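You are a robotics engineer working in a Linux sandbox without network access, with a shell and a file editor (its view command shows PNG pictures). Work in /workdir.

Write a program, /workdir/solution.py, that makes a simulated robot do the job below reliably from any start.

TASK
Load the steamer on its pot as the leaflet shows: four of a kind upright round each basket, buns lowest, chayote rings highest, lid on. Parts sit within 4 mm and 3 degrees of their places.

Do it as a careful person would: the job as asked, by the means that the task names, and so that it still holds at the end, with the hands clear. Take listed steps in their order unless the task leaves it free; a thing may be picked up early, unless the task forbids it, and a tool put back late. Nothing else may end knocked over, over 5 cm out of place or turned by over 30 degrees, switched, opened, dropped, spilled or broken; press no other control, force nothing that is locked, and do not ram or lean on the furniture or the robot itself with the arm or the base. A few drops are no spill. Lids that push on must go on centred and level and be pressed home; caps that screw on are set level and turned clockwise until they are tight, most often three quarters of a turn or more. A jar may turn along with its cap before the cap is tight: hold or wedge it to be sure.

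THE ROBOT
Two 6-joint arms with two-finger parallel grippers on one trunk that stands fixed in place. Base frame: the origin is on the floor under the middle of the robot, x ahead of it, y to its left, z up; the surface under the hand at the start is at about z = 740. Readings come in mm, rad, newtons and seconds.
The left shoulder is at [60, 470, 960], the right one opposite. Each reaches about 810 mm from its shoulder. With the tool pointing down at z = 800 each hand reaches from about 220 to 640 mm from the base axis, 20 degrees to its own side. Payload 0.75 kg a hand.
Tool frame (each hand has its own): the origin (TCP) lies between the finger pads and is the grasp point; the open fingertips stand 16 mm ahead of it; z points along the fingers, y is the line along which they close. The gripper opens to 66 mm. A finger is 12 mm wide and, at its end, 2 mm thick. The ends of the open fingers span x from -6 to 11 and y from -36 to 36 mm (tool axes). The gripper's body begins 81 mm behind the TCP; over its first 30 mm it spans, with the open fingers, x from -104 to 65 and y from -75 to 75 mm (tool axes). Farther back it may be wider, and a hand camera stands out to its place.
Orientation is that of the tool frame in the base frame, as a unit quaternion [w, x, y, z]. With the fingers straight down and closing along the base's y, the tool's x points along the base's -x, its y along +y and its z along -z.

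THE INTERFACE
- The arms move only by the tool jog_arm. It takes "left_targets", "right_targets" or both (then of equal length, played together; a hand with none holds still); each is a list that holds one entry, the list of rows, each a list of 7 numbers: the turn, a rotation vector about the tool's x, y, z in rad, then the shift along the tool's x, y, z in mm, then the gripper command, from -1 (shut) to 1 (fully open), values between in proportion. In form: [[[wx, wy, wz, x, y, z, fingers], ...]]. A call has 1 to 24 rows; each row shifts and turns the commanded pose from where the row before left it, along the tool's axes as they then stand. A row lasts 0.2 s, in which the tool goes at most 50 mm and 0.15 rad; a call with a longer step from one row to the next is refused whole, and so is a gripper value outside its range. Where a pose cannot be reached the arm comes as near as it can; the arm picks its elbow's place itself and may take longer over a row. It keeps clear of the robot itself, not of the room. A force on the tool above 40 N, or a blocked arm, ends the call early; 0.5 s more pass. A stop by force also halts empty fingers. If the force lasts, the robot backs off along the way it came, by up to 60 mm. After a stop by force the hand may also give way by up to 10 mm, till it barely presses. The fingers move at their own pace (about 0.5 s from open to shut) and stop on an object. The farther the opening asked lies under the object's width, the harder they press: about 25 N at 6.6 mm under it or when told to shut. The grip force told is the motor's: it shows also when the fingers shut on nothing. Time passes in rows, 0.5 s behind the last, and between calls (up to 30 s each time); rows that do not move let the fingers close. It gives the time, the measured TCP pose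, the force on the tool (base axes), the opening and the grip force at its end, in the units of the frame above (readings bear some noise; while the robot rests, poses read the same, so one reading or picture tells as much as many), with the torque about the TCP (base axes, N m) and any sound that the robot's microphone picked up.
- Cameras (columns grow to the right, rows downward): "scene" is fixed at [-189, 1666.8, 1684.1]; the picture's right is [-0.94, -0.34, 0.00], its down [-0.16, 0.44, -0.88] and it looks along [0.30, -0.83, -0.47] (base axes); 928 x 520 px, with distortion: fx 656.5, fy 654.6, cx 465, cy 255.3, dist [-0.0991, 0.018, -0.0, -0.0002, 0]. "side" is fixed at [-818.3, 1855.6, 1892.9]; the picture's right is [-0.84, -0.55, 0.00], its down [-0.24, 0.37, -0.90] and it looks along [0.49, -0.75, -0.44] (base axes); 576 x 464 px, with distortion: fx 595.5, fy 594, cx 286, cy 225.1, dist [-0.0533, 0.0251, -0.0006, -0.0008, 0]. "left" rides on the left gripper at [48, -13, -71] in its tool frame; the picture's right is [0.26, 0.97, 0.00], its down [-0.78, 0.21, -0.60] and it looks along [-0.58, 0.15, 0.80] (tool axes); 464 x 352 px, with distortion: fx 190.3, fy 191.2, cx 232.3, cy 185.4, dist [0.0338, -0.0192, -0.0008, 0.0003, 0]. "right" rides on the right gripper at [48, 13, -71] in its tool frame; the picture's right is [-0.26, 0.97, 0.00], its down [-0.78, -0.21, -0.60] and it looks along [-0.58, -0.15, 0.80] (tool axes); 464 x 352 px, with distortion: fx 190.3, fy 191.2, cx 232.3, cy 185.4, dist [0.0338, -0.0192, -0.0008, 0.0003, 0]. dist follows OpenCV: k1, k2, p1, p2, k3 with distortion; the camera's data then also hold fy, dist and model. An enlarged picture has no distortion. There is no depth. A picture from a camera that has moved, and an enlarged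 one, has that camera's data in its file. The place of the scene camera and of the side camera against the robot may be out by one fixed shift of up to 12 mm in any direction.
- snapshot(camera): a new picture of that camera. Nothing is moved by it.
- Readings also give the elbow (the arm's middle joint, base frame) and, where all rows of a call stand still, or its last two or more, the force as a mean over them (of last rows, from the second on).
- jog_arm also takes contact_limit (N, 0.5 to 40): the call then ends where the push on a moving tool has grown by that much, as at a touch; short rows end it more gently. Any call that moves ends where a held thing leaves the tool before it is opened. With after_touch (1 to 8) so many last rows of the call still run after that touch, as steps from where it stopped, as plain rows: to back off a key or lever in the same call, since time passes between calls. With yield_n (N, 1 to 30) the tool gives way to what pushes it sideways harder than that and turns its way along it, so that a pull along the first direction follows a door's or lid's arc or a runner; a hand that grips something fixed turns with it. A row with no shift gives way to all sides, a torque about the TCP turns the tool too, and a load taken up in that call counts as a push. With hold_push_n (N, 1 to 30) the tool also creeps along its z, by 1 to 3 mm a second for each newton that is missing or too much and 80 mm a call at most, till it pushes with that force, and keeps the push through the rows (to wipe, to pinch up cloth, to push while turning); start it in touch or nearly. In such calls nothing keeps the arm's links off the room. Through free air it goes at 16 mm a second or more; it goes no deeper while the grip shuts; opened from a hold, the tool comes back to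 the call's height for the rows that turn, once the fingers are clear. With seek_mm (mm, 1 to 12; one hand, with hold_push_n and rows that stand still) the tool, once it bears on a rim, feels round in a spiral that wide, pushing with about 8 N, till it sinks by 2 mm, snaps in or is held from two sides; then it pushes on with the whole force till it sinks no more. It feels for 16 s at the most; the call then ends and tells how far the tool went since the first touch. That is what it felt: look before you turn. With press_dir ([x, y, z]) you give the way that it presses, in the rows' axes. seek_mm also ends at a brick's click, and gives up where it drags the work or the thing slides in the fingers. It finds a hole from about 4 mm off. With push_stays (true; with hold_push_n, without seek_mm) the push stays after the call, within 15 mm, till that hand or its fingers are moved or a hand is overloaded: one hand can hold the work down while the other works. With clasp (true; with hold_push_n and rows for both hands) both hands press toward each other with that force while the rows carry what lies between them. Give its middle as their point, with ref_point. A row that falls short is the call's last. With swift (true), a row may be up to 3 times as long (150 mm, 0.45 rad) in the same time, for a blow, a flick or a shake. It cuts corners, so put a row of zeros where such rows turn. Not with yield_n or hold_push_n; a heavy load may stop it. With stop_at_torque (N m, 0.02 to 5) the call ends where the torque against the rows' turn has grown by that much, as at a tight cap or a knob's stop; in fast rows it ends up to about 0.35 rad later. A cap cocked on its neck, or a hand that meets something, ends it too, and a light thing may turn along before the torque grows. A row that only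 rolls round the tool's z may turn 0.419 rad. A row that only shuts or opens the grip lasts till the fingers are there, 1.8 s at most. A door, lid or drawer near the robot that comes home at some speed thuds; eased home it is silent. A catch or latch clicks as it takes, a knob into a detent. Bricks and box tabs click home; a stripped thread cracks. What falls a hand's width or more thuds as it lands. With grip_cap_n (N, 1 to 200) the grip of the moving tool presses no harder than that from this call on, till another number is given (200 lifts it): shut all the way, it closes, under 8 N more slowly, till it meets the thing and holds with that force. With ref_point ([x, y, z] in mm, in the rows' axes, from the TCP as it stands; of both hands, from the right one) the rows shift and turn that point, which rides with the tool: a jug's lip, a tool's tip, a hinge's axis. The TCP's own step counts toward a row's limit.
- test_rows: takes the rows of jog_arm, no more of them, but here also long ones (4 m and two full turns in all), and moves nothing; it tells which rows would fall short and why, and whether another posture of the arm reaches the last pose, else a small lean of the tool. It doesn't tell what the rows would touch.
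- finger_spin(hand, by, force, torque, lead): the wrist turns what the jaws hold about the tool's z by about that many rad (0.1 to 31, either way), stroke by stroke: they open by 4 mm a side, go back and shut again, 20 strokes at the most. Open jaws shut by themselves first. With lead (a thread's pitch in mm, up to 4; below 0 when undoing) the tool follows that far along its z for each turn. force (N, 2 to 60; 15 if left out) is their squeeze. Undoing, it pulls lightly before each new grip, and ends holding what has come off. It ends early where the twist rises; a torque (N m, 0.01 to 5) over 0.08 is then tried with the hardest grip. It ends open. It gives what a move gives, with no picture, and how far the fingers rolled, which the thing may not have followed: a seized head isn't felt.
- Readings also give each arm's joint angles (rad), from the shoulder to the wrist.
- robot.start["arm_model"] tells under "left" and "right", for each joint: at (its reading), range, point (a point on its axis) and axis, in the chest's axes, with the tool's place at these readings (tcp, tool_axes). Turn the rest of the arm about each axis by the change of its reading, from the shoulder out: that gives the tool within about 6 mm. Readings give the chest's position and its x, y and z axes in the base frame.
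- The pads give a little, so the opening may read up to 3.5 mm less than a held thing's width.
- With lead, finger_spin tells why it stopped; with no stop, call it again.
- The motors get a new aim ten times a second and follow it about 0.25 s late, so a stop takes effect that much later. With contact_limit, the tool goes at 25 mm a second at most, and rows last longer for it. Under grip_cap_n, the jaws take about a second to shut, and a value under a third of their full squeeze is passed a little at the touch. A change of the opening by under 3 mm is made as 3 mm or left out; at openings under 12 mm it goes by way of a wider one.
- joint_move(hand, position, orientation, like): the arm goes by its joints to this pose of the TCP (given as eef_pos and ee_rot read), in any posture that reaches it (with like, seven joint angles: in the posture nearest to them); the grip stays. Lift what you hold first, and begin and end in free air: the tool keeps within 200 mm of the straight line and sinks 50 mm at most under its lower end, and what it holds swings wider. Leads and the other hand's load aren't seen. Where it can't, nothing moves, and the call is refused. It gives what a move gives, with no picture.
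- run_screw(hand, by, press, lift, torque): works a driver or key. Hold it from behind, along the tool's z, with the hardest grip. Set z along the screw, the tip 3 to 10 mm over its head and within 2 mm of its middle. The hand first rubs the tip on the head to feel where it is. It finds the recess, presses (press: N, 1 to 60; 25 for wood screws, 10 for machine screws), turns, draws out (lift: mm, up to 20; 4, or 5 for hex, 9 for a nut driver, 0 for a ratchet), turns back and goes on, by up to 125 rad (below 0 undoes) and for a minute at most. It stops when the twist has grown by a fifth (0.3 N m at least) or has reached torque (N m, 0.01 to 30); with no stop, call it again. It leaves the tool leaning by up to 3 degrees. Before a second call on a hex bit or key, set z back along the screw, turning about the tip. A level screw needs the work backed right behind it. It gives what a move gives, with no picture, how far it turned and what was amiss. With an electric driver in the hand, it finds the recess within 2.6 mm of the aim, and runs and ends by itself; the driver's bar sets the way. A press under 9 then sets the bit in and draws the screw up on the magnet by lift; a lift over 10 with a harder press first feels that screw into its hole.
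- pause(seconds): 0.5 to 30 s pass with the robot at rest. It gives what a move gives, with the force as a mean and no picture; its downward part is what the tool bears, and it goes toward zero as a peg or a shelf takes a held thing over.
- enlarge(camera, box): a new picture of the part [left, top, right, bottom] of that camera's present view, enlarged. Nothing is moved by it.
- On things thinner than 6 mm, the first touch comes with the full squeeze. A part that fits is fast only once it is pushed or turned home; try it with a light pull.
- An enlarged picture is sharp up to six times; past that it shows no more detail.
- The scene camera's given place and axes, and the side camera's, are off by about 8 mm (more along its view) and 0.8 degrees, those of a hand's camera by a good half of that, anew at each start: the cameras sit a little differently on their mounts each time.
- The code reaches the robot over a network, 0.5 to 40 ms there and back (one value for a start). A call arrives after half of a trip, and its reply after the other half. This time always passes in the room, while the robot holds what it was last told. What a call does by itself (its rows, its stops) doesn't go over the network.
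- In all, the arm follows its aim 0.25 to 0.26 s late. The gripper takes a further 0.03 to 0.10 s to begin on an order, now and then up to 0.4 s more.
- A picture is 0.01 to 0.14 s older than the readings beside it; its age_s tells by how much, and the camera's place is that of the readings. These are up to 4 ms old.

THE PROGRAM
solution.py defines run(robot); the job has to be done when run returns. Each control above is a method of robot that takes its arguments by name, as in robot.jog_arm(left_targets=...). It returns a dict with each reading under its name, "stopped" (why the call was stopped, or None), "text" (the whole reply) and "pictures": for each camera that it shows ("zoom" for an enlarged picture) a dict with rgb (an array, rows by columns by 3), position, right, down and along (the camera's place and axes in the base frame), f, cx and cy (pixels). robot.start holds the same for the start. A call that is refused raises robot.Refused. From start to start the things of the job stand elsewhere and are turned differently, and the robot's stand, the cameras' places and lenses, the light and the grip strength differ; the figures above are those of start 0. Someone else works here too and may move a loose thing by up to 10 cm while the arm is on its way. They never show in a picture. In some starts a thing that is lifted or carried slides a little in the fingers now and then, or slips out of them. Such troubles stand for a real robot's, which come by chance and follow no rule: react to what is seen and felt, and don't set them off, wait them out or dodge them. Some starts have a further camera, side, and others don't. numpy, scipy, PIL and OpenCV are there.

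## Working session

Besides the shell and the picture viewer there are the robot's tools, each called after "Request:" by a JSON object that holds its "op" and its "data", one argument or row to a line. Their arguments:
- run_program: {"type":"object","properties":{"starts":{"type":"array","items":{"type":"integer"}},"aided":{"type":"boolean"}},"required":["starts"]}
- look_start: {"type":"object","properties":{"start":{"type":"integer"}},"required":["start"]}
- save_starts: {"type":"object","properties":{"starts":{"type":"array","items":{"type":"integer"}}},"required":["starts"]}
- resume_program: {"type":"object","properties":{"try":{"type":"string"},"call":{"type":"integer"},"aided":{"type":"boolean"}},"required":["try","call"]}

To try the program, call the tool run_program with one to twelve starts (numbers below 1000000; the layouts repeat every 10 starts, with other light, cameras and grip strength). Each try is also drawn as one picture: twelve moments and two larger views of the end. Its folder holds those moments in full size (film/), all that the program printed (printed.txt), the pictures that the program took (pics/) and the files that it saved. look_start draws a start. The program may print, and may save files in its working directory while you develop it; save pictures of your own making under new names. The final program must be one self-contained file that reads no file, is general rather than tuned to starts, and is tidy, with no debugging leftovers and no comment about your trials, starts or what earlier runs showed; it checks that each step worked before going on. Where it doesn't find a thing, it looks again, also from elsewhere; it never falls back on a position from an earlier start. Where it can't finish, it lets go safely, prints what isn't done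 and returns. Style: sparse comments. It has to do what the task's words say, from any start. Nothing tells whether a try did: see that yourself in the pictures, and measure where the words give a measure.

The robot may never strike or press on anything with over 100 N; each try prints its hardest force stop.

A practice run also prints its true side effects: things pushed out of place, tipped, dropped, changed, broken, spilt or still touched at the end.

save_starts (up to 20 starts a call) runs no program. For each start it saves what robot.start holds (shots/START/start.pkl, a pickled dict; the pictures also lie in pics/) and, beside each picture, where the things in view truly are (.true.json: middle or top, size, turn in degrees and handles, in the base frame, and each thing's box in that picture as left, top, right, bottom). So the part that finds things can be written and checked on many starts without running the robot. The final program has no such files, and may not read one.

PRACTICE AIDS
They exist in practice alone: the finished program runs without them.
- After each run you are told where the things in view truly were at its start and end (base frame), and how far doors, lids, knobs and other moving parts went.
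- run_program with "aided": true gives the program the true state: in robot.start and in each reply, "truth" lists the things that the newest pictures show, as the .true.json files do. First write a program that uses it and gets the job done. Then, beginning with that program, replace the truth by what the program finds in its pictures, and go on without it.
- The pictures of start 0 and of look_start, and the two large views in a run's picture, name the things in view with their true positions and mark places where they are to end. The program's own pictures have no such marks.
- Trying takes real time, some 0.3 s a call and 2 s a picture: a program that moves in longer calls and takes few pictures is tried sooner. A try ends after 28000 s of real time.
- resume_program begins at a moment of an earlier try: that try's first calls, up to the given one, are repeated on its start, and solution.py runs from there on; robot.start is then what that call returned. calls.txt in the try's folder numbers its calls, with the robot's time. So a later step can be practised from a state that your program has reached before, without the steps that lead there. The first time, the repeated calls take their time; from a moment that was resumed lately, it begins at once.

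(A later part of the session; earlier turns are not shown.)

```bash
cd /workdir && cat src/f_scene.py
```

```text
# ---------------------------------------------------------------- the table and what is on it

def posts_of(thing):
    if thing.kind == 'pot':
        return [Post(thing.at, 78)] + [Post(thing.at + side * 82 * thing.axes[:, 0] - 12 * UP, 31) for side in (-1, 1)]
    if thing.kind == 'basket':
        return [Post(thing.at + 75 * thing.tilt * UP, 76)]
    if thing.kind == 'lid':
        return [Post(thing.at + 75 * thing.tilt * UP, 76), Post(thing.at + 22 * UP, 13)]
    return [Post(thing.at + 14 * UP, FOODS[thing.kind].width / 2 + 1 + 5 * np.sin(thing.tilt))]


def apart(a, b):
    return norm((a - b)[..., :2])


def spread_out(joints, count):
    """Indices of postures that differ widely, in an order with short steps."""
    joints = joints * [2, 2, 1.5, 1.5, 1.5, 0.6]
    chosen = [norm(joints - joints.mean(0)).argmin()]
    while len(chosen) < count:
        chosen.append(norm(joints[:, None] - joints[chosen]).min(1).argmax())
    tour = [chosen.pop(0)]
    while chosen:
        tour.append(chosen.pop(norm(joints[chosen] - joints[tour[-1]]).argmin()))
    return tour


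def surroundings(thing):
    return thing.at + 42 * np.vstack([np.eye(3), -np.eye(3)]) if thing.kind in FOODS else circle(thing.at, 97)


class Scene:
    """Keeps track of the things, and finds them with the hand cameras."""

    def __init__(self, robot):
        self.robot = robot
        self.arms = self.left, self.right = Arm(robot, 'left'), Arm(robot, 'right')
        self.stack, self.loose, self.served = [], [], []
        self.leaflet = Post(np.array([850.0, 50.0, 1000.0]), 150)
        self.unexplored = [Post(np.array([500.0, 0.0, TABLE + 85]), 900)]
        self.front, self.bare, self.room = 0.0, np.zeros((0, 3)), np.zeros(0)
        self.setbacks, self.chance = 0, np.random.default_rng(0)

    def posts(self, *but):
        things = [thing for thing in self.stack + self.loose if thing not in but]
        return [self.leaflet] + self.unexplored + [post for thing in things for post in posts_of(thing)]

    def vary(self, ratings):
        """Blurs the ratings after a setback, so that the next attempt goes another way."""
        return ratings + 0.4 * min(self.setbacks, 4) * self.chance.random(np.shape(ratings))

    def other(self, arm):
        return self.left if arm is self.right else self.right

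    def nearer_arm(self, point):
        return min(self.arms, key=lambda arm: apart(arm.shoulder, point))

    def park(self, arm):
        p = arm.shoulder + [300, -20 * np.sign(arm.shoulder[1]), 70]
        if norm(arm.pose()[0] - p) > 30:
            arm.travel(p, tool_axes(0.0), self.posts())

    def move(self, arm, p, R, speed=1.0, gap=110):
        """Takes an arm to a pose, after getting the other one out of the way."""
        other = self.other(arm)
        if not other.held and arm.gap_to(other.body(*other.pose()), p, R) < gap:
            self.park(other)
        arm.travel(p, R, self.posts(), speed)

    def aim_at(self, arm, target, distance, elevation=1.4, away_from=(), clear_of=None):
        """Brings the camera to about that distance and elevation, on another side than the places away_from."""
        p, R, eye = arm.viewpoints(target, distance * np.array([1, 1.15, 1.35, 1.6, 2]), degrees(-40, 60, 5), self.posts())
        if not len(p):
            raise Trouble(f'the {arm.side} camera cannot be brought to look at {target.round()}')
        ways = unit(eye - target)
        sight = target + (eye - target)[:, None] * np.linspace(0.25, 1, 8)[:, None]
        cost = (0.25 * arm.effort(p, R) + 3 * np.log(norm(eye - target) / distance) + 3 * np.abs(np.arcsin(ways[:, 2]) - elevation)
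                + 3 * (clearance(sight, self.posts()) < 12))
        backdrop = target[0] - ways[:, 0] / ways[:, 2].clip(0.2) * 35
        cost = self.vary(cost) + 3 * ramp(self.front - backdrop, -25, 15)
        for place in away_from:
            cost += 4 * np.clip(ways @ unit(place - target) - 0.6, 0, 1)
        if clear_of is not None:
            cost += 10 * ramp(-arm.gap_to(clear_of, p, R), -75, -45)
            cost += 2 * ramp(-norm(sight[:, 1:, None] - clear_of[::5]).min((1, 2)), -70, -20)
        arm.preset_fingers(66)
        self.move(arm, p[cost.argmin()], R[cost.argmin()])

    def tour(self, arm, target, distances, count):
        p, R, _ = arm.viewpoints(target, distances, degrees(-30, 30, 10), self.posts())
        for i in spread_out(arm.model.joints(p, R), count) if len(p) else []:
            self.move(arm, p[i], R[i])
            yield arm.look()

    def note(self, thing):
        """Enters a loose thing, or moves the one known near there."""
        known = [other for other in self.loose
                 if other.kind == thing.kind and apart(other.at, thing.at) < (28 if thing.kind in FOODS else 110)]
        if known:
            known[0].at, known[0].axes = thing.at, thing.axes
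        else:
            self.loose.append(thing)
        return known[0] if known else thing

    def in_the_open(self, view, point):
        """Whether the view shows the table round a point, steeply and past the stack."""
        sight = point + (view.at - point) * np.linspace(0.05, 1, 20)[:, None]
        return (view.steepness(point) > 0.62 and norm(view.at - point) < 480
                and clearance(sight, [self.leaflet, Post(self.stack[-1].at, 78)], 0) > 12)

    def notice_food(self, view, centre, half, but=None):
        centre = at_height(centre, MAT + 12)
        due = [piece for piece in self.loose if piece.kind in FOODS and piece is not but and apart(piece.at, centre) < half
               and self.in_the_open(view, piece.at) and view.sees(circle(piece.at, 30, 8)).all()]
        seen = [but] if but else []
        for guess in itertools.chain(spot_food(view, centre, half, self.front), due):
            if self.in_the_open(view, guess.at) and all(apart(guess.at, other.at) > 28 for other in seen):
                piece = food_in([view], guess, 14, least=0.45 if guess in due else 0.58)
                if piece and all(apart(piece.at, other.at) > (28 if other.kind in FOODS else 85) for other in seen + self.ware()):
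                    seen.append(self.note(Thing(piece.kind, piece.at, np.eye(3))))
        self.loose[:] = [thing for thing in self.loose if thing in seen or thing not in due]

    def notice_ware(self, view, centre, half):
        found = [basket for basket, _ in baskets_in(view, at_height(centre, MAT + BASKET_HEIGHT), half)]
        for thing in found + lids_in(view, at_height(centre, MAT + LID_PITCH + 8), half):
            if apart(thing.at, self.stack[-1].at) > 130:
                self.note(thing)

    def ware(self):
        return [thing for thing in self.stack + self.loose if thing.kind not in FOODS]

    def lookouts(self, kind):
        """Places to look at, in the order in which things of this kind are likely there."""
        x, y = self.leaflet.top[0] - 330, self.leaflet.top[1]
        near = [(-110, 190), (110, 200), (110, 430), (-110, 430)]
        side = -1 if kind in FOODS else 1
        further = [(-190, side * dy) for dy in (0, 230, 460)] + [(170, 0), (0, side * 600)]
        places = [(dx, side * dy) for dx, dy in near] + further + [(dx, -side * dy) for dx, dy in near]
        return [np.array([x + dx, y + dy, MAT]) for dx, dy in places]

    def look_round(self, place, elevation=1.35):
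        arm = self.nearer_arm(place)
        self.aim_at(arm, place, 280, elevation)
        view = arm.look()
        self.notice_ware(view, place, 280)
        self.notice_food(view, place, 280)

    def search(self, kind):
        """The loose thing of this kind nearest to the robot's middle; looks over the table if none is known."""
        for elevation, place in itertools.product((1.35, 1.0), self.lookouts(kind)):
            known = [thing for thing in self.loose if thing.kind == kind]
            if known:
                return min(known, key=lambda thing: apart(thing.at, self.stack[0].at - [200, 0, 0]))
            self.look_round(place, elevation)
        raise Trouble(f'no {kind} was found')

    def follow_stack(self, seen):
        """Moves the stack along with its top, which was seen here."""
        origin, spin = self.stack[-1].at, wrap(seen.yaw - self.stack[-1].yaw, np.pi)
        R = about(2, spin * (abs(spin) > 0.06 or apart(seen.at, origin) > 8))
        for thing in self.stack + self.served:
            thing.at, thing.axes = seen.at + R @ (thing.at - origin), R @ thing.axes

    def track_stack(self, view, least=22):
        """Corrects the stack's place by a view of its rim; tells whether it is still about there."""
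        top = self.stack[-1]
        seen = ware_in(view, Thing(top.kind, top.at, about(2, top.yaw)), (6, 6, 2, 0.003, 0.003), least)
        if not seen or norm(seen.at - top.at) > 7:
            return False
        self.follow_stack(Thing(top.kind, seen.at, top.axes))
        return True

    def find_stack(self):
        """Measures the stack anew, wherever it has been moved to."""
        top = self.stack[-1]
        arm, eyes, views, seen = self.nearer_arm(top.at + [0, 40, 0]), [], [], None
        unexplored, self.unexplored = self.unexplored, self.unexplored + [Post(top.at, 185)]
        try:
            for shift in (0, 0, 90, -90):
                self.aim_at(arm, top.at + [0, shift, 0], 240, 1.4, eyes)
                view = arm.look()
                eyes.append(view.at)
                rims = find_rims(view, POT_BAND if top.kind == 'pot' else BASKET_BAND, top.at, 190, 0)
                if rims:
                    seen = Thing(top.kind, min((rim.centre for rim in rims), key=lambda at: apart(at, top.at)), top.axes)
                    self.follow_stack(seen)
                    break
        finally:
            self.unexplored = unexplored
        if not seen:
            raise Trouble('the steamer was not found')
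        for _ in range(3 if top.kind == 'pot' else 1):
            self.aim_at(arm, top.at, 210, 1.4, [view.at for view in views])
            views.append(arm.look_closely(circle(top.at, 125)))
            seen = ware_in(views[-1], seen) or seen
        if top.kind == 'pot':
            seen.axes = about(2, handle_yaw(views, seen.at)[0])
        self.follow_stack(seen)


# ---------------------------------------------------------------- first look round

def pot_yaw(mark):
    steep = [sighting.view for sighting in mark.sightings if sighting.view.steepness(mark.at) > 0.7]
    return handle_yaw(steep, mark.at)[0]


class Survey(Scene):
    """Calibrates both arms on the pot and the baskets, and maps the table."""

    def calibrate_on_pot(self, arm, views, guess):
        """Looks at the pot in many postures; gives its marks, of which the last shows where it stands."""
        marks, covariance = [], np.eye(len(ArmModel.SPREAD))

        def take_in(view):
            unsure = min(2 * uncertainty(arm.model, covariance, view.q)[0], 0.08)
            view.place(2 + 30 * unsure)
            for sighting in find_rims(view, POT_BAND, guess, 300, unsure):
                if view.steepness(sighting.centre) > 0.5:
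                    enter_sighting(marks, 'pot', sighting, (100, 100, 0.01), 12 + 900 * unsure)
            return adjust(arm.model, marks) if any(mark.sightings for mark in marks) else covariance

        covariance = take_in(views[0])
        for shift in (0, 130, -130):
            if not marks:
                self.aim_at(arm, guess + [0, shift, 0], 280)
                views.append(arm.look())
                covariance = take_in(views[-1])
        if not marks:
            raise Trouble('the pot was not found')
        if not self.stack:
            self.leaflet = Post(at_height(marks[-1].at + [330, 0, 0], 1000), 150)
        for view in self.tour(arm, marks[-1].at, (185, 230, 290), 8):
            views.append(view)
            covariance = take_in(view)
        for mark in marks:
            mark.sightings = []
        for view in views:
            covariance = take_in(view)
        marks = sorted((mark for mark in marks if len(mark.sightings) > 1), key=lambda mark: views.index(mark.sightings[-1].view))
        if not marks:
            raise Trouble('the pot was not seen well enough')
        return marks

    def calibrate_on_baskets(self, arm, views, marks, further):
        """Takes in the baskets that the views so far and the further ones show, and then the fingertips."""
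        middle = at_height(self.leaflet.top + [-330, 330, 0], MAT + BASKET_HEIGHT)
        adjust(arm.model, marks)
        for view in itertools.chain(views[:], further):
            if view not in views:
                views.append(view)
            view.place()
            for basket, sighting in baskets_in(view, middle, 330):
                if basket.tilt < 0.045:
                    enter_sighting(marks, 'basket', sighting, (100, 100, 4), 20)
            adjust(arm.model, marks)
        views[0].place()
        adjust(arm.model, marks, finger_edges(views))
        for view in views:
            view.place()

    def views_of(self, arm, places, distance, elevation):
        for place in places:
            self.aim_at(arm, place, distance, elevation)
            yield arm.look()

    def map_bare_table(self, views):
        """Notes the points round the pot where the table's own wood shows."""
        centre, votes, counts = at_height(self.stack[0].at, TABLE), 0, 0
        for view in views:
            for thing in self.ware():
                view.hide(thing.hull())
            points, pixels, seen = view.plan_view(centre, 300, 4.0)
            votes, counts = votes + seen * sample(view.wood().astype(np.float32), pixels), counts + seen
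        bare = (votes > 0.5 * counts) | (apart(points, centre) < 82)
        bare = cv2.morphologyEx(np.uint8(bare), cv2.MORPH_CLOSE, np.uint8(disc(0, 16, 4) > 0))
        room = 4 * cv2.distanceTransform(np.pad(bare, 1), cv2.DIST_L2, 5)[1:-1, 1:-1]
        self.bare, self.room = points[room > 0], room[room > 0]
        self.front = points[room > 12][:, 0].min() - 14

    def survey(self):
        self.stack, self.loose = [], []
        self.park(self.right)
        lefts = [self.left.view_of(self.robot.start['pictures']['left'])]
        marks = self.calibrate_on_pot(self.left, lefts, np.array([480.0, 60.0, POT_RIM]))
        pot = marks[-1]
        middle = at_height(pot.at + [0, 330, 0], MAT + BASKET_HEIGHT)
        self.calibrate_on_baskets(self.left, lefts, marks, self.tour(self.left, middle, (250, 300, 350), 6))
        self.stack = [Thing('pot', pot.at, about(2, pot_yaw(pot)))]
        for view in lefts[-6:]:
            self.notice_ware(view, middle, 330)
        self.park(self.left)

        rights = [self.right.view_of(self.robot.start['pictures']['right'])]
        shared = [Mark('basket', mark.at, (0.5, 0.5, 0.5)) for mark in marks if mark.kind == 'basket' and len(mark.sightings) > 2]
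        marks = self.calibrate_on_pot(self.right, rights, pot.at)
        unmoved = [mark for mark in marks if norm(mark.at - pot.at) < 30]
        for mark in unmoved:
            mark.at, mark.loose = pot.at, (0.3, 0.3, 0.01)
        nearest = sorted((mark.at for mark in shared), key=lambda at: apart(at, self.right.shoulder))[:1]
        further = itertools.chain(self.views_of(self.right, nearest, 260, 0.9),
                                  self.views_of(self.right, self.lookouts('bun')[:4], 300, 1.35))
        self.calibrate_on_baskets(self.right, rights, marks + shared, further)
        if unmoved:
            self.right.model.swing(pot.at, wrap(self.stack[0].yaw - pot_yaw(unmoved[0]), np.pi).clip(-0.04, 0.04))
            for view in rights:
                view.place()
        self.map_bare_table(lefts + rights)
        for view in rights[-4:]:
            self.notice_food(view, pot.at - [0, 320, 0], 340)
        self.unexplored = [Post(np.array([500.0, 0.0, MAT]), 900)]
        self.log('cal', self.left.model.errors, self.right.model.errors)
        self.log('world', self.stack, self.loose, (self.bare, self.room))
        if marks[-1] not in unmoved:
            self.find_stack()
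```

```bash
cd /workdir && cat src/g_ware.py
```

```text
# ---------------------------------------------------------------- taking and leaving

def ease(arm, p, R, width, posts, own, rise, ground=TABLE):
    """Rates poses by the room round the hand and by how well the arm reaches them; own is what it grips."""
    q = arm.model.joints(p, R)
    good = arm.reaches(p, R, -0.06) & arm.reaches(p + rise * UP, R, -0.07) & (p[..., 0] > 195)
    rating = np.full(good.shape, -99.0)
    if good.any():
        p, R, q = p[good], R[good], q[good]
        posts = [post for post in posts if apart(p, post.top).min() < post.radius + 220 and post.top[2] > MAT]
        fingers, housing = gripper_points(width)
        room = np.minimum(clearance(carried(p, R, fingers), posts, ground - 2),
                          clearance(carried(p, R, housing), posts + own, MAT) - 5)
        strain = 8 * (0.65 + ELBOW_STRAIGHT - q[:, 2]).clip(0) + 25 * (0.03 - joint_margin(q)).clip(0)
        rating[good] = np.minimum(room, 5) + 0.05 * np.minimum(room, 20) - strain - 1.2 * np.arccos(-R[:, 2, 2].clip(-1, 1))
    return rating


def joint_rating(taking, setting):
    return np.minimum(taking, setting) + 0.2 * (taking + setting)


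def wall_grips(radius):
    around, flip, lean = grid(degrees(0, 350, 10), (-1, 1), degrees(-30, 40, 10))
    R = tool_axes(around + flip * np.pi / 2, lean)
    return Grip(radius * heading(around) - 27 * UP - R @ FINGERTIP, R)


def knob_grips():
    yaw, lean = grid(degrees(0, 350, 10), degrees(-20, 50, 5))
    R = tool_axes(yaw, lean)
    return Grip((KNOB_HEIGHT - 4) * UP - R @ (PAD - [0, 0, 3]), R)


class Handler(Survey):

    def lose(self, thing, why):
        for things in (self.loose, self.served):
            if thing in things:
                things.remove(thing)
        raise Trouble(f'a {thing.kind} {why}')

    def seek(self, thing, look):
        """Gives a thing up if a look shows a new one of its kind, which is then taken to be it."""
        self.loose.remove(thing)
        known = self.loose[:]
        look()
        if any(other.kind == thing.kind and other not in known for other in self.loose):
            raise Trouble(f'a {thing.kind} has been moved')
        self.loose.append(thing)

    def take(self, arm, thing, p, R, opening, rise):
        """Hovers over a thing, corrects the grip at p, R by a last look, and shuts the fingers on it."""
        food = FOODS.get(thing.kind)
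        arm.preset_fingers(opening)
        self.move(arm, p + rise * UP, R, gap=110 if food else 35)
        if food:
            seen = food_in([arm.look_closely(surroundings(thing))], thing, 12, np.diag([0.02, 0.02, 2.0]), 150, 0.5)
        else:
            seen = ware_in(arm.look(), thing, (6, 6, 1, 0.004, 0.004), 10)
        self.log('hover', arm.side, thing, seen)
        if not seen or norm(seen.at - thing.at) > 9 or seen.tilt > thing.tilt + 0.5:
            raise Trouble(f'a {thing.kind} is not where it was')
        p, thing.at = p + seen.at - thing.at, seen.at
        miss = arm.lower(p, R, PAD, 1.3, *((1.5, 1.5) if food or thing.kind == 'lid' else (3, 3)))
        self.log('down', miss)
        if norm(miss) > 6:
            raise Trouble(f'the hand did not get down to a {thing.kind}')
        arm.set_fingers(0, 3.5 if food else 200)
        p, R = arm.pose()
        if food:
            thing.at = thing.at - R[:, 1] * (R[:, 1] @ (thing.at - p))
        self.log('shut', thing.kind, arm.width)
        if not grips_well(arm, thing):
            arm.set_fingers(opening)
            raise Trouble(f'the fingers missed a {thing.kind}')
        arm.hold(thing)
        arm.origin = p, R, opening, rise, self.served if thing in self.served else self.loose
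        for things in (self.loose, self.served):
            if thing in things:
                things.remove(thing)

    def leave(self, arm, opening, rise, things):
        """Opens the fingers, lifts the hand, and enters what it held among the things."""
        thing = arm.holding()
        arm.set_fingers(opening)
        arm.let_go()
        things.append(thing)
        arm.rise(rise, 0.3)
        return thing

    def put_back(self, arm):
        p, R, opening, rise, things = arm.origin
        arm.rise(rise)
        self.move(arm, p + rise * UP, R, 0.7)
        arm.lower(p + UP, R, PAD, 2, 2, 2)
        self.leave(arm, opening, rise, things)


def grips_well(arm, thing):
    low, high = {'pot': (2, 12), 'basket': (1.8, 10), 'lid': (12, 24)}.get(thing.kind, (20, 47))
    return low < arm.width < high


# ---------------------------------------------------------------- baskets and lid

class Stacker(Handler):
    """The left hand stacks, while the right camera watches."""

    def examine_ware(self, arm, thing):
        eyes = []
        for _ in range(2):
            self.aim_at(arm, thing.at, 200, 1.3, eyes)
            view = arm.look_closely(surroundings(thing))
            eyes.append(view.at)
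            seen = ware_in(view, thing)
            if seen:
                thing.at, thing.axes = seen.at, seen.axes
                return
            self.seek(thing, lambda: self.notice_ware(arm.look(), thing.at, 200))
        self.lose(thing, 'is not where it was')

    def place_for(self, kind):
        """Where a basket or the lid is to sit, using its play to stay over the pot."""
        pot, below = self.stack[0], self.stack[-1]
        inward = at_height(pot.at - below.at, 0)
        return below.at + (LID_PITCH if kind == 'lid' else BASKET_PITCH) * UP + inward * min(1, 0.7 / (norm(inward) + 1e-9))

    def plan_stacking(self, arm, thing, opening):
        """The grip, and the thing's axes as it comes down with one edge dipped."""
        grips, place = knob_grips() if thing.kind == 'lid' else wall_grips(72.2), self.place_for(thing.kind)
        options = about(2, self.stack[0].yaw + degrees(0, 270, 90 if thing.kind == 'lid' else 180))
        posts = self.posts(thing)
        taking = ease(arm, *grips.hand(thing.at, thing.axes), opening, posts, [Post(thing.at, 76)], 45)
        setting = np.array([ease(arm, *grips.hand(place, axes), opening, posts, [Post(place, 76)], 35) for axes in options])
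        rating = joint_rating(self.vary(taking), setting)
        which, index = np.unravel_index(rating.argmax(), rating.shape)
        self.log('plan', thing.kind, taking[index], setting[which, index], grips[index])
        if rating.max() < -4:
            raise Trouble(f'no grip was found that takes the {thing.kind} to the steamer')
        grip = grips[index]
        dipped = unit(at_height(-grip.p - grip.R @ (FINGERTIP + [8, 0, 0]), 0))
        return grip, options[which] @ turn(DIP * np.cross(UP, dipped))

    def watch(self, arm, eye, thing, with_stack=False):
        """Measures the thing in or under the hand, which may have sagged or slid."""
        view = eye.look_closely(np.concatenate([surroundings(thing), surroundings(self.stack[-1])]))
        p, R = arm.pose()
        for part in gripper_points(arm.width + 6):
            view.hide(carried(p, R, part))
        pad = p + R @ PAD
        hinge = unit(np.cross(UP, thing.at - pad)) if thing.kind == 'basket' else R[:, 1]
        swings = [np.zeros(3)] + [angle * axis for axis in (hinge, R[:, 1]) for angle in (0.12, -0.12, 0.24)]
        guesses = [Thing(thing.kind, pad + turn(swing) @ (thing.at - pad) - drop * UP, turn(swing) @ thing.axes)
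                   for drop in (0, 12) for swing in swings]
        seen = next(filter(None, (ware_in(view, guess) for guess in guesses)), None)
        self.log('watch', thing, seen, self.stack[-1])
        if not seen:
            raise Trouble(f'the {thing.kind} was not seen over the steamer')
        thing.at, thing.axes = seen.at, seen.axes
        if arm.held:
            arm.hold(thing)
        view.hide(thing.hull())
        if with_stack and not self.track_stack(view, 15):
            raise Trouble('the steamer is not where it was')
        return thing

    def seat(self, arm, eye, axes):
        """Lowers the held thing until its foot is inside the rim below."""
        kind = arm.held.kind
        depth = BASKET_HEIGHT if kind == 'basket' else LID_PITCH + 8
        place = self.place_for(kind)
        p, R = arm.grip.hand(place + 45 * UP + 35 * unit(at_height(arm.shoulder - place, 0)), axes)
        arm.travel(p, R, self.posts(), 0.7)
        self.watch(arm, eye, arm.holding(), True)
        seat = self.place_for(kind) - depth * UP

        def steer(height, *tolerances):
            foot = arm.grip.point - depth * arm.grip.R[2]
            return arm.settle(seat + height * UP, foot, *tolerances, axes=axes @ arm.grip.R)

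        def misfit():
            held = self.watch(arm, eye, arm.holding())
            return held.at - depth * held.axes[:, 2] - seat, turn_vector(held.axes @ axes.T)

        for _ in range(6):
            arm.line(*arm.grip.hand(seat + 20 * UP + depth * axes[:, 2], axes), 0.25)
            if norm(misfit()[1]) > 0.03:
                continue
            for _ in range(3):
                steer(14, 0.7, 1.2, 1.5)
                shift, spin = misfit()
                if norm(shift[:2]) < 1.1 and abs(spin[2]) < 0.016:
                    break
            self.log('over', shift, np.degrees(spin))
            for height, across in ((9, 1.0), (4, 2.0)):
                miss = steer(height, across, 2.5, 1.0, 4)
                self.log('step', miss, arm.reply['left_ft_force'])
            shift, spin = misfit()
            self.log('in', shift, np.degrees(spin), np.degrees(arm.held.tilt))
            if norm(shift[:2]) < 2.6 and shift[2] < 5.8 and arm.held.tilt < 0.075 and abs(spin[2]) < 0.025:
                return
        raise Trouble(f'the {kind} did not go into the rim below')

    def stack_up(self, kind):
        arm, eye = self.left, self.right
        askew = [thing for thing in self.loose if thing.kind == kind and apart(thing.at, self.stack[-1].at) < 60]
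        thing, opening = askew[0] if askew else self.search(kind), 38 if kind == 'lid' else 22
        self.examine_ware(arm, thing)
        grip, axes = self.plan_stacking(arm, thing, opening)
        if askew:
            self.park(arm)
        clear_of = arm.body(*grip.hand(self.place_for(kind) + 25 * UP, axes), 10)
        self.aim_at(eye, self.stack[-1].at + 55 * UP, 240, 0.72, clear_of=clear_of)
        if not askew and not self.track_stack(eye.look_closely(surroundings(self.stack[-1]))):
            self.find_stack()
            raise Trouble('the steamer has been moved')
        self.take(arm, thing, *grip.hand(thing.at, thing.axes), opening, 45)
        arm.rise(35 if askew else 85)
        self.seat(arm, eye, axes)
        self.leave(arm, opening, 45, self.loose)
        self.watch(arm, eye, thing)
        off, spin = thing.at - self.place_for(kind), wrap(thing.yaw - self.stack[0].yaw, np.pi / 2)
        self.log('done', kind, off, np.degrees(thing.tilt), np.degrees(spin))
        if abs(off[2]) > 2.5 or thing.tilt > 0.03 or abs(spin) > 0.03 or apart(thing.at, self.stack[0].at) > 3.2:
            raise Trouble(f'the {kind} does not sit right')
        self.loose.remove(thing)
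        self.stack.append(Thing(kind, thing.at, about(2, thing.yaw)))
        self.served.clear()

    def shift_pot(self, home):
        """Slides the empty pot over bare table, to where a hand reaches all round it."""
        pot, points = self.stack[0], self.bare + (POT_RIM - TABLE) * UP
        spans = np.array([apart(points, arm.shoulder) for arm in self.arms])
        cost = (spans.min(0).clip(585) + 0.1 * apart(points, pot.at) + 3 * (spans[0] - 675).clip(0)
                + 20 * (apart(points, home) - 42).clip(0) + 1e4 * (self.room < 84))
        for thing in self.loose:
            cost += 1e4 * (apart(points, thing.at) < (135 if thing.kind in FOODS else 190))
        if cost.min() > 1e4:
            raise Trouble('there is no room for the pot within reach')
        goal, grips, posts = points[cost.argmin()], wall_grips(73.0), self.posts(pot)
        ratings = [joint_rating(*(ease(arm, *grips.hand(at, pot.axes), 30, posts, [Post(at, 78)], 45) for at in (pot.at, goal)))
                   - 9 * (np.abs(unit(grips.p)[:, 0]) > 0.5) for arm in self.arms]
        which, index = np.unravel_index(self.vary(np.array(ratings)).argmax(), np.shape(ratings))
        self.log('pot', pot, goal, which, ratings[which][index], grips[index])
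        if ratings[which][index] < -4:
            raise Trouble('no grip was found for the pot')
        arm = self.arms[which]
        self.take(arm, pot, *grips[index].hand(pot.at, pot.axes), 30, 45)
        p, R = arm.pose()
        try:
            arm.line(p + at_height(goal - pot.at, 0), R, 0.08)
        finally:
            self.leave(arm, 30, 45, [])
        pot.at, pot.axes = at_height(pot.at, POT_RIM), about(2, pot.yaw)
        self.find_stack()
```

```bash
cd /workdir && cat src/h_food.py src/i_job.py && cat dev/spy.py
```

```text
# ---------------------------------------------------------------- serving the food

LEANS, ASLANT = degrees(-45, 60, 5), 0.22
HAND_AXES = tool_axes(*np.meshgrid(degrees(0, 355, 5), LEANS, indexing='ij'))
DROPS = np.array([2.5, 6.0, 10.0, 15.0])


def opening_for(piece):
    return FOODS[piece.kind].width + (7.5 if piece.tilt < ASLANT else 15)


def pads_on(piece):
    """Where the middle of the finger pads is to be."""
    grip, axis = FOODS[piece.kind].grip, piece.axes[:, 2]
    return piece.at + min(grip, grip * max(axis[2], 0)) * axis + 2 * (piece.tilt > ASLANT) * UP


@dataclass
class Options:
    """Poses of a hand and their ratings, with the hand's lean along the last axis of these."""
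    rating: np.ndarray
    p: np.ndarray
    R: np.ndarray

    def best_by_lean(self):
        count = len(LEANS)
        best = self.rating.reshape(-1, count).argmax(0), np.arange(count)
        return Options(self.rating.reshape(-1, count)[best], self.p.reshape(-1, count, 3)[best], self.R.reshape(-1, count, 3, 3)[best])


class Server(Stacker):
    """Either hand serves; food that it cannot reach is handed on by way of the table."""

    def slots(self, kind):
        pot, top = self.stack[0], self.stack[-1]
        middle = at_height((pot.at + top.at) / 2, top.at[2] - BASKET_DEPTH + FOODS[kind].foot)
        return middle + SLOT_RADIUS * heading(pot.yaw + degrees(45, 315, 90))

    def misfit(self, piece, kind):
        return norm(self.slots(kind) - piece.at).min() + 100 * (piece.kind != kind or piece.tilt > ASLANT)

    def basket_posts(self, pieces, but):
        top = self.stack[-1].at
        return [Post(top, *BASKET_BAND, top[2] - BASKET_DEPTH)] + [posts_of(piece)[0] for piece in pieces if piece is not but]

    def ways_to_take(self, arm, piece):
        p, axis = pads_on(piece) - HAND_AXES @ PAD, piece.axes[:, 2]
        posts = self.basket_posts(self.served, piece) if piece in self.served else self.posts(piece)
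        ground = piece.at[2] - FOODS[piece.kind].extent(-axis[2:])[0]
        skew = np.abs(np.sin(2 * np.arcsin(HAND_AXES[..., 1] @ axis)))
        rating = ease(arm, p, HAND_AXES, opening_for(piece), posts, [], 50, ground) - (4 if piece.kind == 'bun' else 9) * skew
        return Options(self.vary(rating), p, HAND_AXES)

    def ways_to_set(self, arm, piece, posts):
        """For each lean, the best pose that lets go of a piece a little over where it is to stand."""
        p = pads_on(piece) + DROPS[:, None, None, None] * UP - HAND_AXES @ PAD
        R = np.broadcast_to(HAND_AXES, p.shape + (3,))
        rating = ease(arm, p, R, opening_for(piece), posts, [], 50) - 0.4 * (DROPS - DROPS[0])[:, None, None]
        return Options(rating, p, R).best_by_lean()

    def slot_ratings(self, kind):
        """How well each arm can fill each slot when the other three are full."""
        pieces = [Thing(kind, slot, np.eye(3)) for slot in self.slots(kind)]
        return np.array([[self.ways_to_set(arm, piece, self.basket_posts(pieces, piece)).rating.max() for piece in pieces]
                         for arm in self.arms])

    def relay_spot(self, piece):
        """Where a piece can stand on bare table that both hands reach."""
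        points = self.bare
        cost = np.max([apart(points, arm.shoulder) for arm in self.arms], 0) + 1e3 * ((points[:, 0] < 225) | (self.room < 28))
        cost += 6 * (55 - self.room).clip(0) + 4 * (160 - apart(points, self.stack[0].at)).clip(0)
        for thing in self.loose:
            if thing is not piece:
                cost += 12 * ((75 if thing.kind in FOODS else 135) - apart(points, thing.at)).clip(0)
        if cost.min() > 1200:
            raise Trouble('there is no room to put food down')
        return points[cost.argmin()] + FOODS[piece.kind].foot * UP

    def examine_food(self, piece):
        """Measures a loose piece from the side, and from another side too if it lies askew."""
        arm, eyes, views = self.nearer_arm(piece.at + [0, 50, 0]), [], []
        for _ in range(3):
            self.aim_at(arm, piece.at, 160, 0.9, eyes)
            view = arm.look_closely(surroundings(piece))
            eyes.append(view.at)
            seen = food_in(views + [view], piece, 18, np.diag([0.02, 0.02, 0.15]), 10)
            self.log('examine', arm.side, piece, seen)
            if not seen:
                views.clear()
                self.seek(piece, lambda: self.notice_food(arm.look(), piece.at, 160))
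                continue
            piece.at, piece.axes, kind = seen.at, seen.axes, kind_of(view, seen)
            if kind != piece.kind:
                piece.kind = kind
                raise Trouble(f'a {kind} was taken for something else')
            if piece.tilt < 0.15 or views:
                piece.axes = piece.axes if piece.tilt > ASLANT else np.eye(3)
                return self.notice_food(arm.look(), piece.at, 120, piece)
            views.append(view)
        if not views:
            self.lose(piece, 'is not where it was')

    def look_past(self, arm):
        """A view past the held piece, whose place between the fingers is measured on the way."""
        piece, R, view = arm.holding(), arm.pose()[1], arm.look()
        seen = food_in([view], piece, 8, R.T * [[0.05], [3.0], [1.5]], 300, 0.45)
        self.log('hand', piece, seen, None if not seen else (seen.at - piece.at) @ R)
        if seen and norm(seen.at - piece.at) < 10:
            piece.at = seen.at
            arm.hold(piece)
        view.hide(piece.hull())
        return view

    def set_aside(self, piece):
        """Stands a piece on the table between the hands, as nearly upright as it can be turned."""
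        food, spot = FOODS[piece.kind], self.relay_spot(piece)
        topples, plans = 0.8 if piece.kind == 'bun' else 0.52, []
        for arm in self.arms:
            taking, setting = self.ways_to_take(arm, piece), self.ways_to_set(arm, Thing(piece.kind, spot, np.eye(3)), self.posts(piece))
            slant = np.arccos((piece.axes[:, 2] @ taking.R @ setting.R[:, 2].T).clip(-1, 1))
            rating = (joint_rating(taking.rating[..., None], setting.rating) - 12 * slant - 25 * ramp(slant, topples - 0.3, topples + 0.05)
                      - 200 * (np.minimum(taking.rating[..., None] + 2, setting.rating + 4) < 0))
            best = np.unravel_index(rating.argmax(), rating.shape)
            plans.append((rating[best], arm, taking.p[best[:2]], taking.R[best[:2]], setting.R[best[2]], slant[best],
                          (setting.p[best[2]] + setting.R[best[2]] @ PAD - spot)[2] - food.grip))
        rating, arm, p, R, turned, slant, drop = max(plans, key=lambda plan: plan[0])
        self.log('aside', arm.side, piece, spot, rating, np.degrees([np.arcsin(-R[2, 0]), np.arcsin(-turned[2, 0]), slant]), drop)
        if rating < -100:
            raise Trouble(f'no grip was found for a {piece.kind}')
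        opening = opening_for(piece)
        self.take(arm, piece, p, R, opening, 50)
        arm.rise(60)
        goal = at_height(spot, TABLE + max(food.extent(-np.cos([slant]))[0] + DROPS[0], food.foot + drop))
        self.move(arm, goal + 50 * UP - turned @ arm.grip.point, turned, 0.8)
        self.notice_food(self.look_past(arm), spot, 70)
        if any(apart(thing.at, spot) < 48 for thing in self.loose):
            raise Trouble('the place for putting food down is taken')
        arm.lower(goal - turned @ arm.grip.point, turned, arm.grip.point, 3, 1.5, 2)
        self.leave(arm, opening, 50, self.loose)
        piece.at, piece.axes = at_height(piece.at, spot[2]), np.eye(3)

    def set_in_slot(self, arm, index, p, R):
        """Lowers the held piece to its slot, correcting the pose p, R by sight, and measures it there."""
        piece = arm.held
        lift = (p + R @ PAD - self.slots(piece.kind)[index])[2] - FOODS[piece.kind].grip
        self.move(arm, p + 50 * UP, R, 0.8)
        before = self.stack[-1].at
        if not self.track_stack(self.look_past(arm)):
            self.unsure = True
            raise Trouble('the steamer is not where it was')
        self.log('rim', self.stack[-1].at - before)
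        slot = self.slots(piece.kind)[index]
        miss = arm.lower(slot + lift * UP - R @ arm.grip.point, R, arm.grip.point, 0.8, 1.5, 1.5)
        self.log('slot', arm.side, index, miss, arm.holding().at - slot)
        if norm(miss) > 5:
            raise Trouble(f'a {piece.kind} did not get down into the basket')
        self.leave(arm, opening_for(piece), 50, self.served)
        piece.at, piece.axes = at_height(piece.at, slot[2]), np.eye(3)
        view = arm.look()
        self.track_stack(view)
        self.unsure = not self.measure_served(view, piece)
        self.log('left', piece, self.unsure, piece.at - self.slots(piece.kind)[index])

    def measure_served(self, view, piece):
        """Measures a piece in the top basket; tells whether it was seen."""
        level = self.stack[-1].at[2] - BASKET_DEPTH + FOODS[piece.kind].foot
        seen = food_in([view], Thing(piece.kind, at_height(piece.at, level), np.eye(3)), 12, np.diag([0.02, 0.02, 2.0]), 60, 0.55)
        if seen:
            piece.at, piece.axes = seen.at, seen.axes if seen.tilt > 1.5 * ASLANT else np.eye(3)
        return seen is not None

    def check_basket(self):
        """Looks into the top basket and notes what lies there."""
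        top = self.stack[-1]
        arm = self.nearer_arm(top.at)
        self.aim_at(arm, top.at - 20 * UP, 200, 1.45)
        view = arm.look_closely(circle(top.at, 90))
        if not self.track_stack(view):
            self.find_stack()
            raise Trouble('the steamer has been moved')
        found = []
        for piece in self.served + spot_food(view, top.at - 25 * UP, 100):
            if (all(apart(piece.at, other.at) > 24 for other in found) and apart(piece.at, top.at) < 62
                    and self.measure_served(view, piece) and all(apart(piece.at, other.at) > 24 for other in found)):
                piece.kind = piece.kind if piece in self.served else kind_of(view, piece)
                found.append(piece)
        self.log('check', [self.misfit(piece, piece.kind) for piece in found], *found)
        if len(found) < len(self.served) and not self.setbacks:
            raise Trouble('not all the food was seen in the basket')
        self.served[:], self.unsure = found, False

    def serve(self, kind, piece):
        """Takes a piece to a slot if one hand can do that well, and else to the table between the hands."""
        slots, ratings = self.slots(kind), self.slot_ratings(kind)
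        free = [i for i in range(4) if all(apart(other.at, slots[i]) > 33 for other in self.served if other is not piece)]
        if piece.kind != kind or piece.tilt > ASLANT or not free:
            return self.set_aside(piece)
        index = min(free, key=lambda i: ratings[:, i].max() - 100 * (apart(piece.at, slots[i]) < 15))
        direct = piece in self.served or apart(piece.at, self.relay_spot(piece)) < 25
        plans = []
        for arm, able in zip(self.arms, ratings[:, index]):
            if direct or able > ratings[:, index].max() - 1:
                taking = self.ways_to_take(arm, piece).best_by_lean()
                setting = self.ways_to_set(arm, Thing(kind, slots[index], np.eye(3)), self.basket_posts(self.served, piece))
                rating = joint_rating(taking.rating, setting.rating)
                i = rating.argmax()
                if min(taking.rating[i], setting.rating[i]) > (-5 if direct else min(able - 1.5, 2)):
                    plans.append((rating[i], arm, (taking.p[i], taking.R[i]), (setting.p[i], setting.R[i])))
        if not plans:
            return self.set_aside(piece)
        rating, arm, taking, setting = max(plans, key=lambda plan: plan[0])
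        self.log('direct', arm.side, piece, index, [rating, piece in self.served, np.arcsin(-setting[1][2, 0])])
        self.take(arm, piece, *taking, opening_for(piece), 50)
        arm.rise(60)
        self.set_in_slot(arm, index, *setting)


# ---------------------------------------------------------------- the job

class Cook(Server):

    def __init__(self, robot):
        super().__init__(robot)
        self.unsure = False

    def free_hands(self):
        for arm in self.arms:
            if arm.held:
                arm.set_fingers(0)
                if grips_well(arm, arm.held):
                    self.put_back(arm)
                else:
                    self.note_fall(arm)
            elif clearance(arm.body(*arm.pose()), self.posts()) < 12:
                arm.set_fingers(max(arm.width, 33 * (arm.fingers + 1)))
                arm.rise(50, 0.3)

    def recover(self, trouble):
        """Gets both hands empty and clear after a step that failed."""
        for _ in range(4):
            try:
                if isinstance(trouble, (Halt, self.robot.Refused)):
                    reply = self.robot.pause(seconds=1.0)
                    for arm in self.arms:
                        arm.note(reply)
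                        arm.aim = None
                return self.free_hands()
            except (Trouble, self.robot.Refused) as further:
                self.log('T', len(self.robot.log), 'in recovery', str(further)[:90])
                trouble = further
                self.setbacks += 1
        raise trouble

    def note_fall(self, arm):
        """Enters a thing that has slipped out, at the place under the hand."""
        thing, top = arm.holding(), self.stack[-1]
        arm.let_go()
        arm.rise(40)
        print(f'A {thing.kind} has slipped out of the {arm.side} hand.')
        if thing.kind in FOODS:
            self.unsure = self.unsure or apart(thing.at, top.at) < 130
            level = MAT + FOODS[thing.kind].foot
        else:
            level = MAT + (BASKET_HEIGHT if thing.kind == 'basket' else LID_PITCH + 8)
        if apart(thing.at, top.at) > 70:
            self.loose.append(Thing(thing.kind, at_height(thing.at, level), about(2, thing.yaw)))
        elif thing.kind not in FOODS:
            self.loose.append(Thing(thing.kind, at_height(thing.at, self.place_for(thing.kind)[2]), about(2, thing.yaw)))

    def attempt(self, step, *arguments):
        """Does a step; after a failure, gets ready for another attempt."""
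        try:
            step(*arguments)
        except (Trouble, self.robot.Refused) as trouble:
            self.log('T', len(self.robot.log), str(trouble)[:90])
            self.setbacks += 1
            self.recover(trouble)
            if self.setbacks > 8:
                raise
            return False
        self.setbacks = 0
        return True

    def insist(self, step, *arguments):
        while not self.attempt(step, *arguments):
            pass

    def bring_pot_into_reach(self, home):
        for _ in range(3):
            pot = self.stack[0]
            self.stack.append(Thing('basket', self.place_for('basket'), pot.axes))
            worst = self.slot_ratings('bun').max(0).min()
            self.stack.pop()
            if worst > -1.3 and apart(pot.at, self.left.shoulder) < 700:
                return
            self.shift_pot(home)

    def serve_next(self, kind, tolerance):
        astray = [piece for piece in self.served if self.misfit(piece, kind) > tolerance]
        piece = max(astray, key=lambda piece: self.vary(self.misfit(piece, kind) / 50)) if astray else self.search(kind)
        if not astray:
            self.examine_food(piece)
        self.serve(kind, piece)

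    def fill(self, kind):
        """Serves until a look into the basket shows four pieces in their places."""
        for step in range(45):
            tolerance = min(2.5 + 0.07 * max(step - 14, 0), 3.6)
            full = len(self.served) == 4 and all(self.misfit(piece, kind) < tolerance for piece in self.served)
            if full or self.unsure:
                self.insist(self.check_basket)
                if len(self.served) == 4 and all(self.misfit(piece, kind) < tolerance + 0.2 for piece in self.served):
                    return
            self.attempt(self.serve_next, kind, tolerance)
        raise Trouble(f'the {kind}s did not get into their places')

    def tidy_up(self):
        """Puts down what is held, and takes both hands away."""
        for step in (self.free_hands, lambda: self.park(self.left), lambda: self.park(self.right)):
            try:
                step()
            except (Trouble, self.robot.Refused):
                pass


def run(robot):
    cook = Cook(robot)
    steps = [('find the pot and the parts', cook.insist, cook.survey),
             ('bring the pot into reach', lambda: cook.insist(cook.bring_pot_into_reach, cook.stack[0].at))]
    for kind in FOODS:
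        steps += [(f'put on the basket for the {kind}s', cook.insist, cook.stack_up, 'basket'),
                  (f'set four {kind}s round it', cook.fill, kind)]
    steps.append(('put on the lid', cook.insist, cook.stack_up, 'lid'))
    try:
        while steps:
            _, step, *arguments = steps[0]
            step(*arguments)
            steps.pop(0)
        print('The steamer is loaded.')
    except (Trouble, robot.Refused) as trouble:
        print(f'Stopped because {trouble}. Not done: ' + '; '.join(step[0] for step in steps) + '.')
    cook.tidy_up()


import pickle as _pk, time as _tm
np.set_printoptions(precision=1, suppress=True, linewidth=200)
def plain(x):
    if isinstance(x, (list, tuple)): return type(x)(plain(i) for i in x)
    if isinstance(x, dict): return {k: plain(v) for k, v in x.items()}
    if isinstance(x, (Thing, Grip)): return dict(x.__dict__)
    return x
class Spy:
    def __init__(s, robot):
        s.r = robot; s.start = robot.start; s.Refused = robot.Refused; s.log = []; s.notes = []; s.truth = {}; s.t = 0
    def __getattr__(s, name):
        f = getattr(s.r, name)
        def call(**k):
            try: r = f(**k)
            except s.r.Refused as e:
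                print('REFUSED', name, e); s.log.append((name, k, str(e))); raise
            keep = {a: b for a, b in r.items() if a not in ('text', 'pictures')}
            keep['pictures'] = {c: {**p, 'rgb': cv2.imencode('.png', p['rgb'])[1]} for c, p in r.get('pictures', {}).items()}
            if r.get('stopped'): keep['text'] = r['text']
            s.t = r.get('t', s.t); s.log.append((name, k, keep)); s.last = r
            return r
        return call
    def save(s):
        s.notes = plain(s.notes)
        _pk.dump(dict(start={k: v for k, v in s.start.items() if k != 'text'}, log=s.log, notes=s.notes), open('spy.pkl', 'wb'))

def log(self, *a):
    import copy
    self.robot.notes.append((len(self.robot.log), *copy.deepcopy(a)))
    if a[0] == 'T': print(*a)
Scene.log = log
go = run

def run(robot):
    import traceback
    robot = Spy(robot)
    try: go(robot)
    except Exception as e:
        open('trace.txt', 'w').write(traceback.format_exc()); print('EXC', repr(e), [f'{f.name}:{f.lineno}' for f in traceback.extract_tb(e.__traceback__)][-4:])
    finally: robot.save()
```

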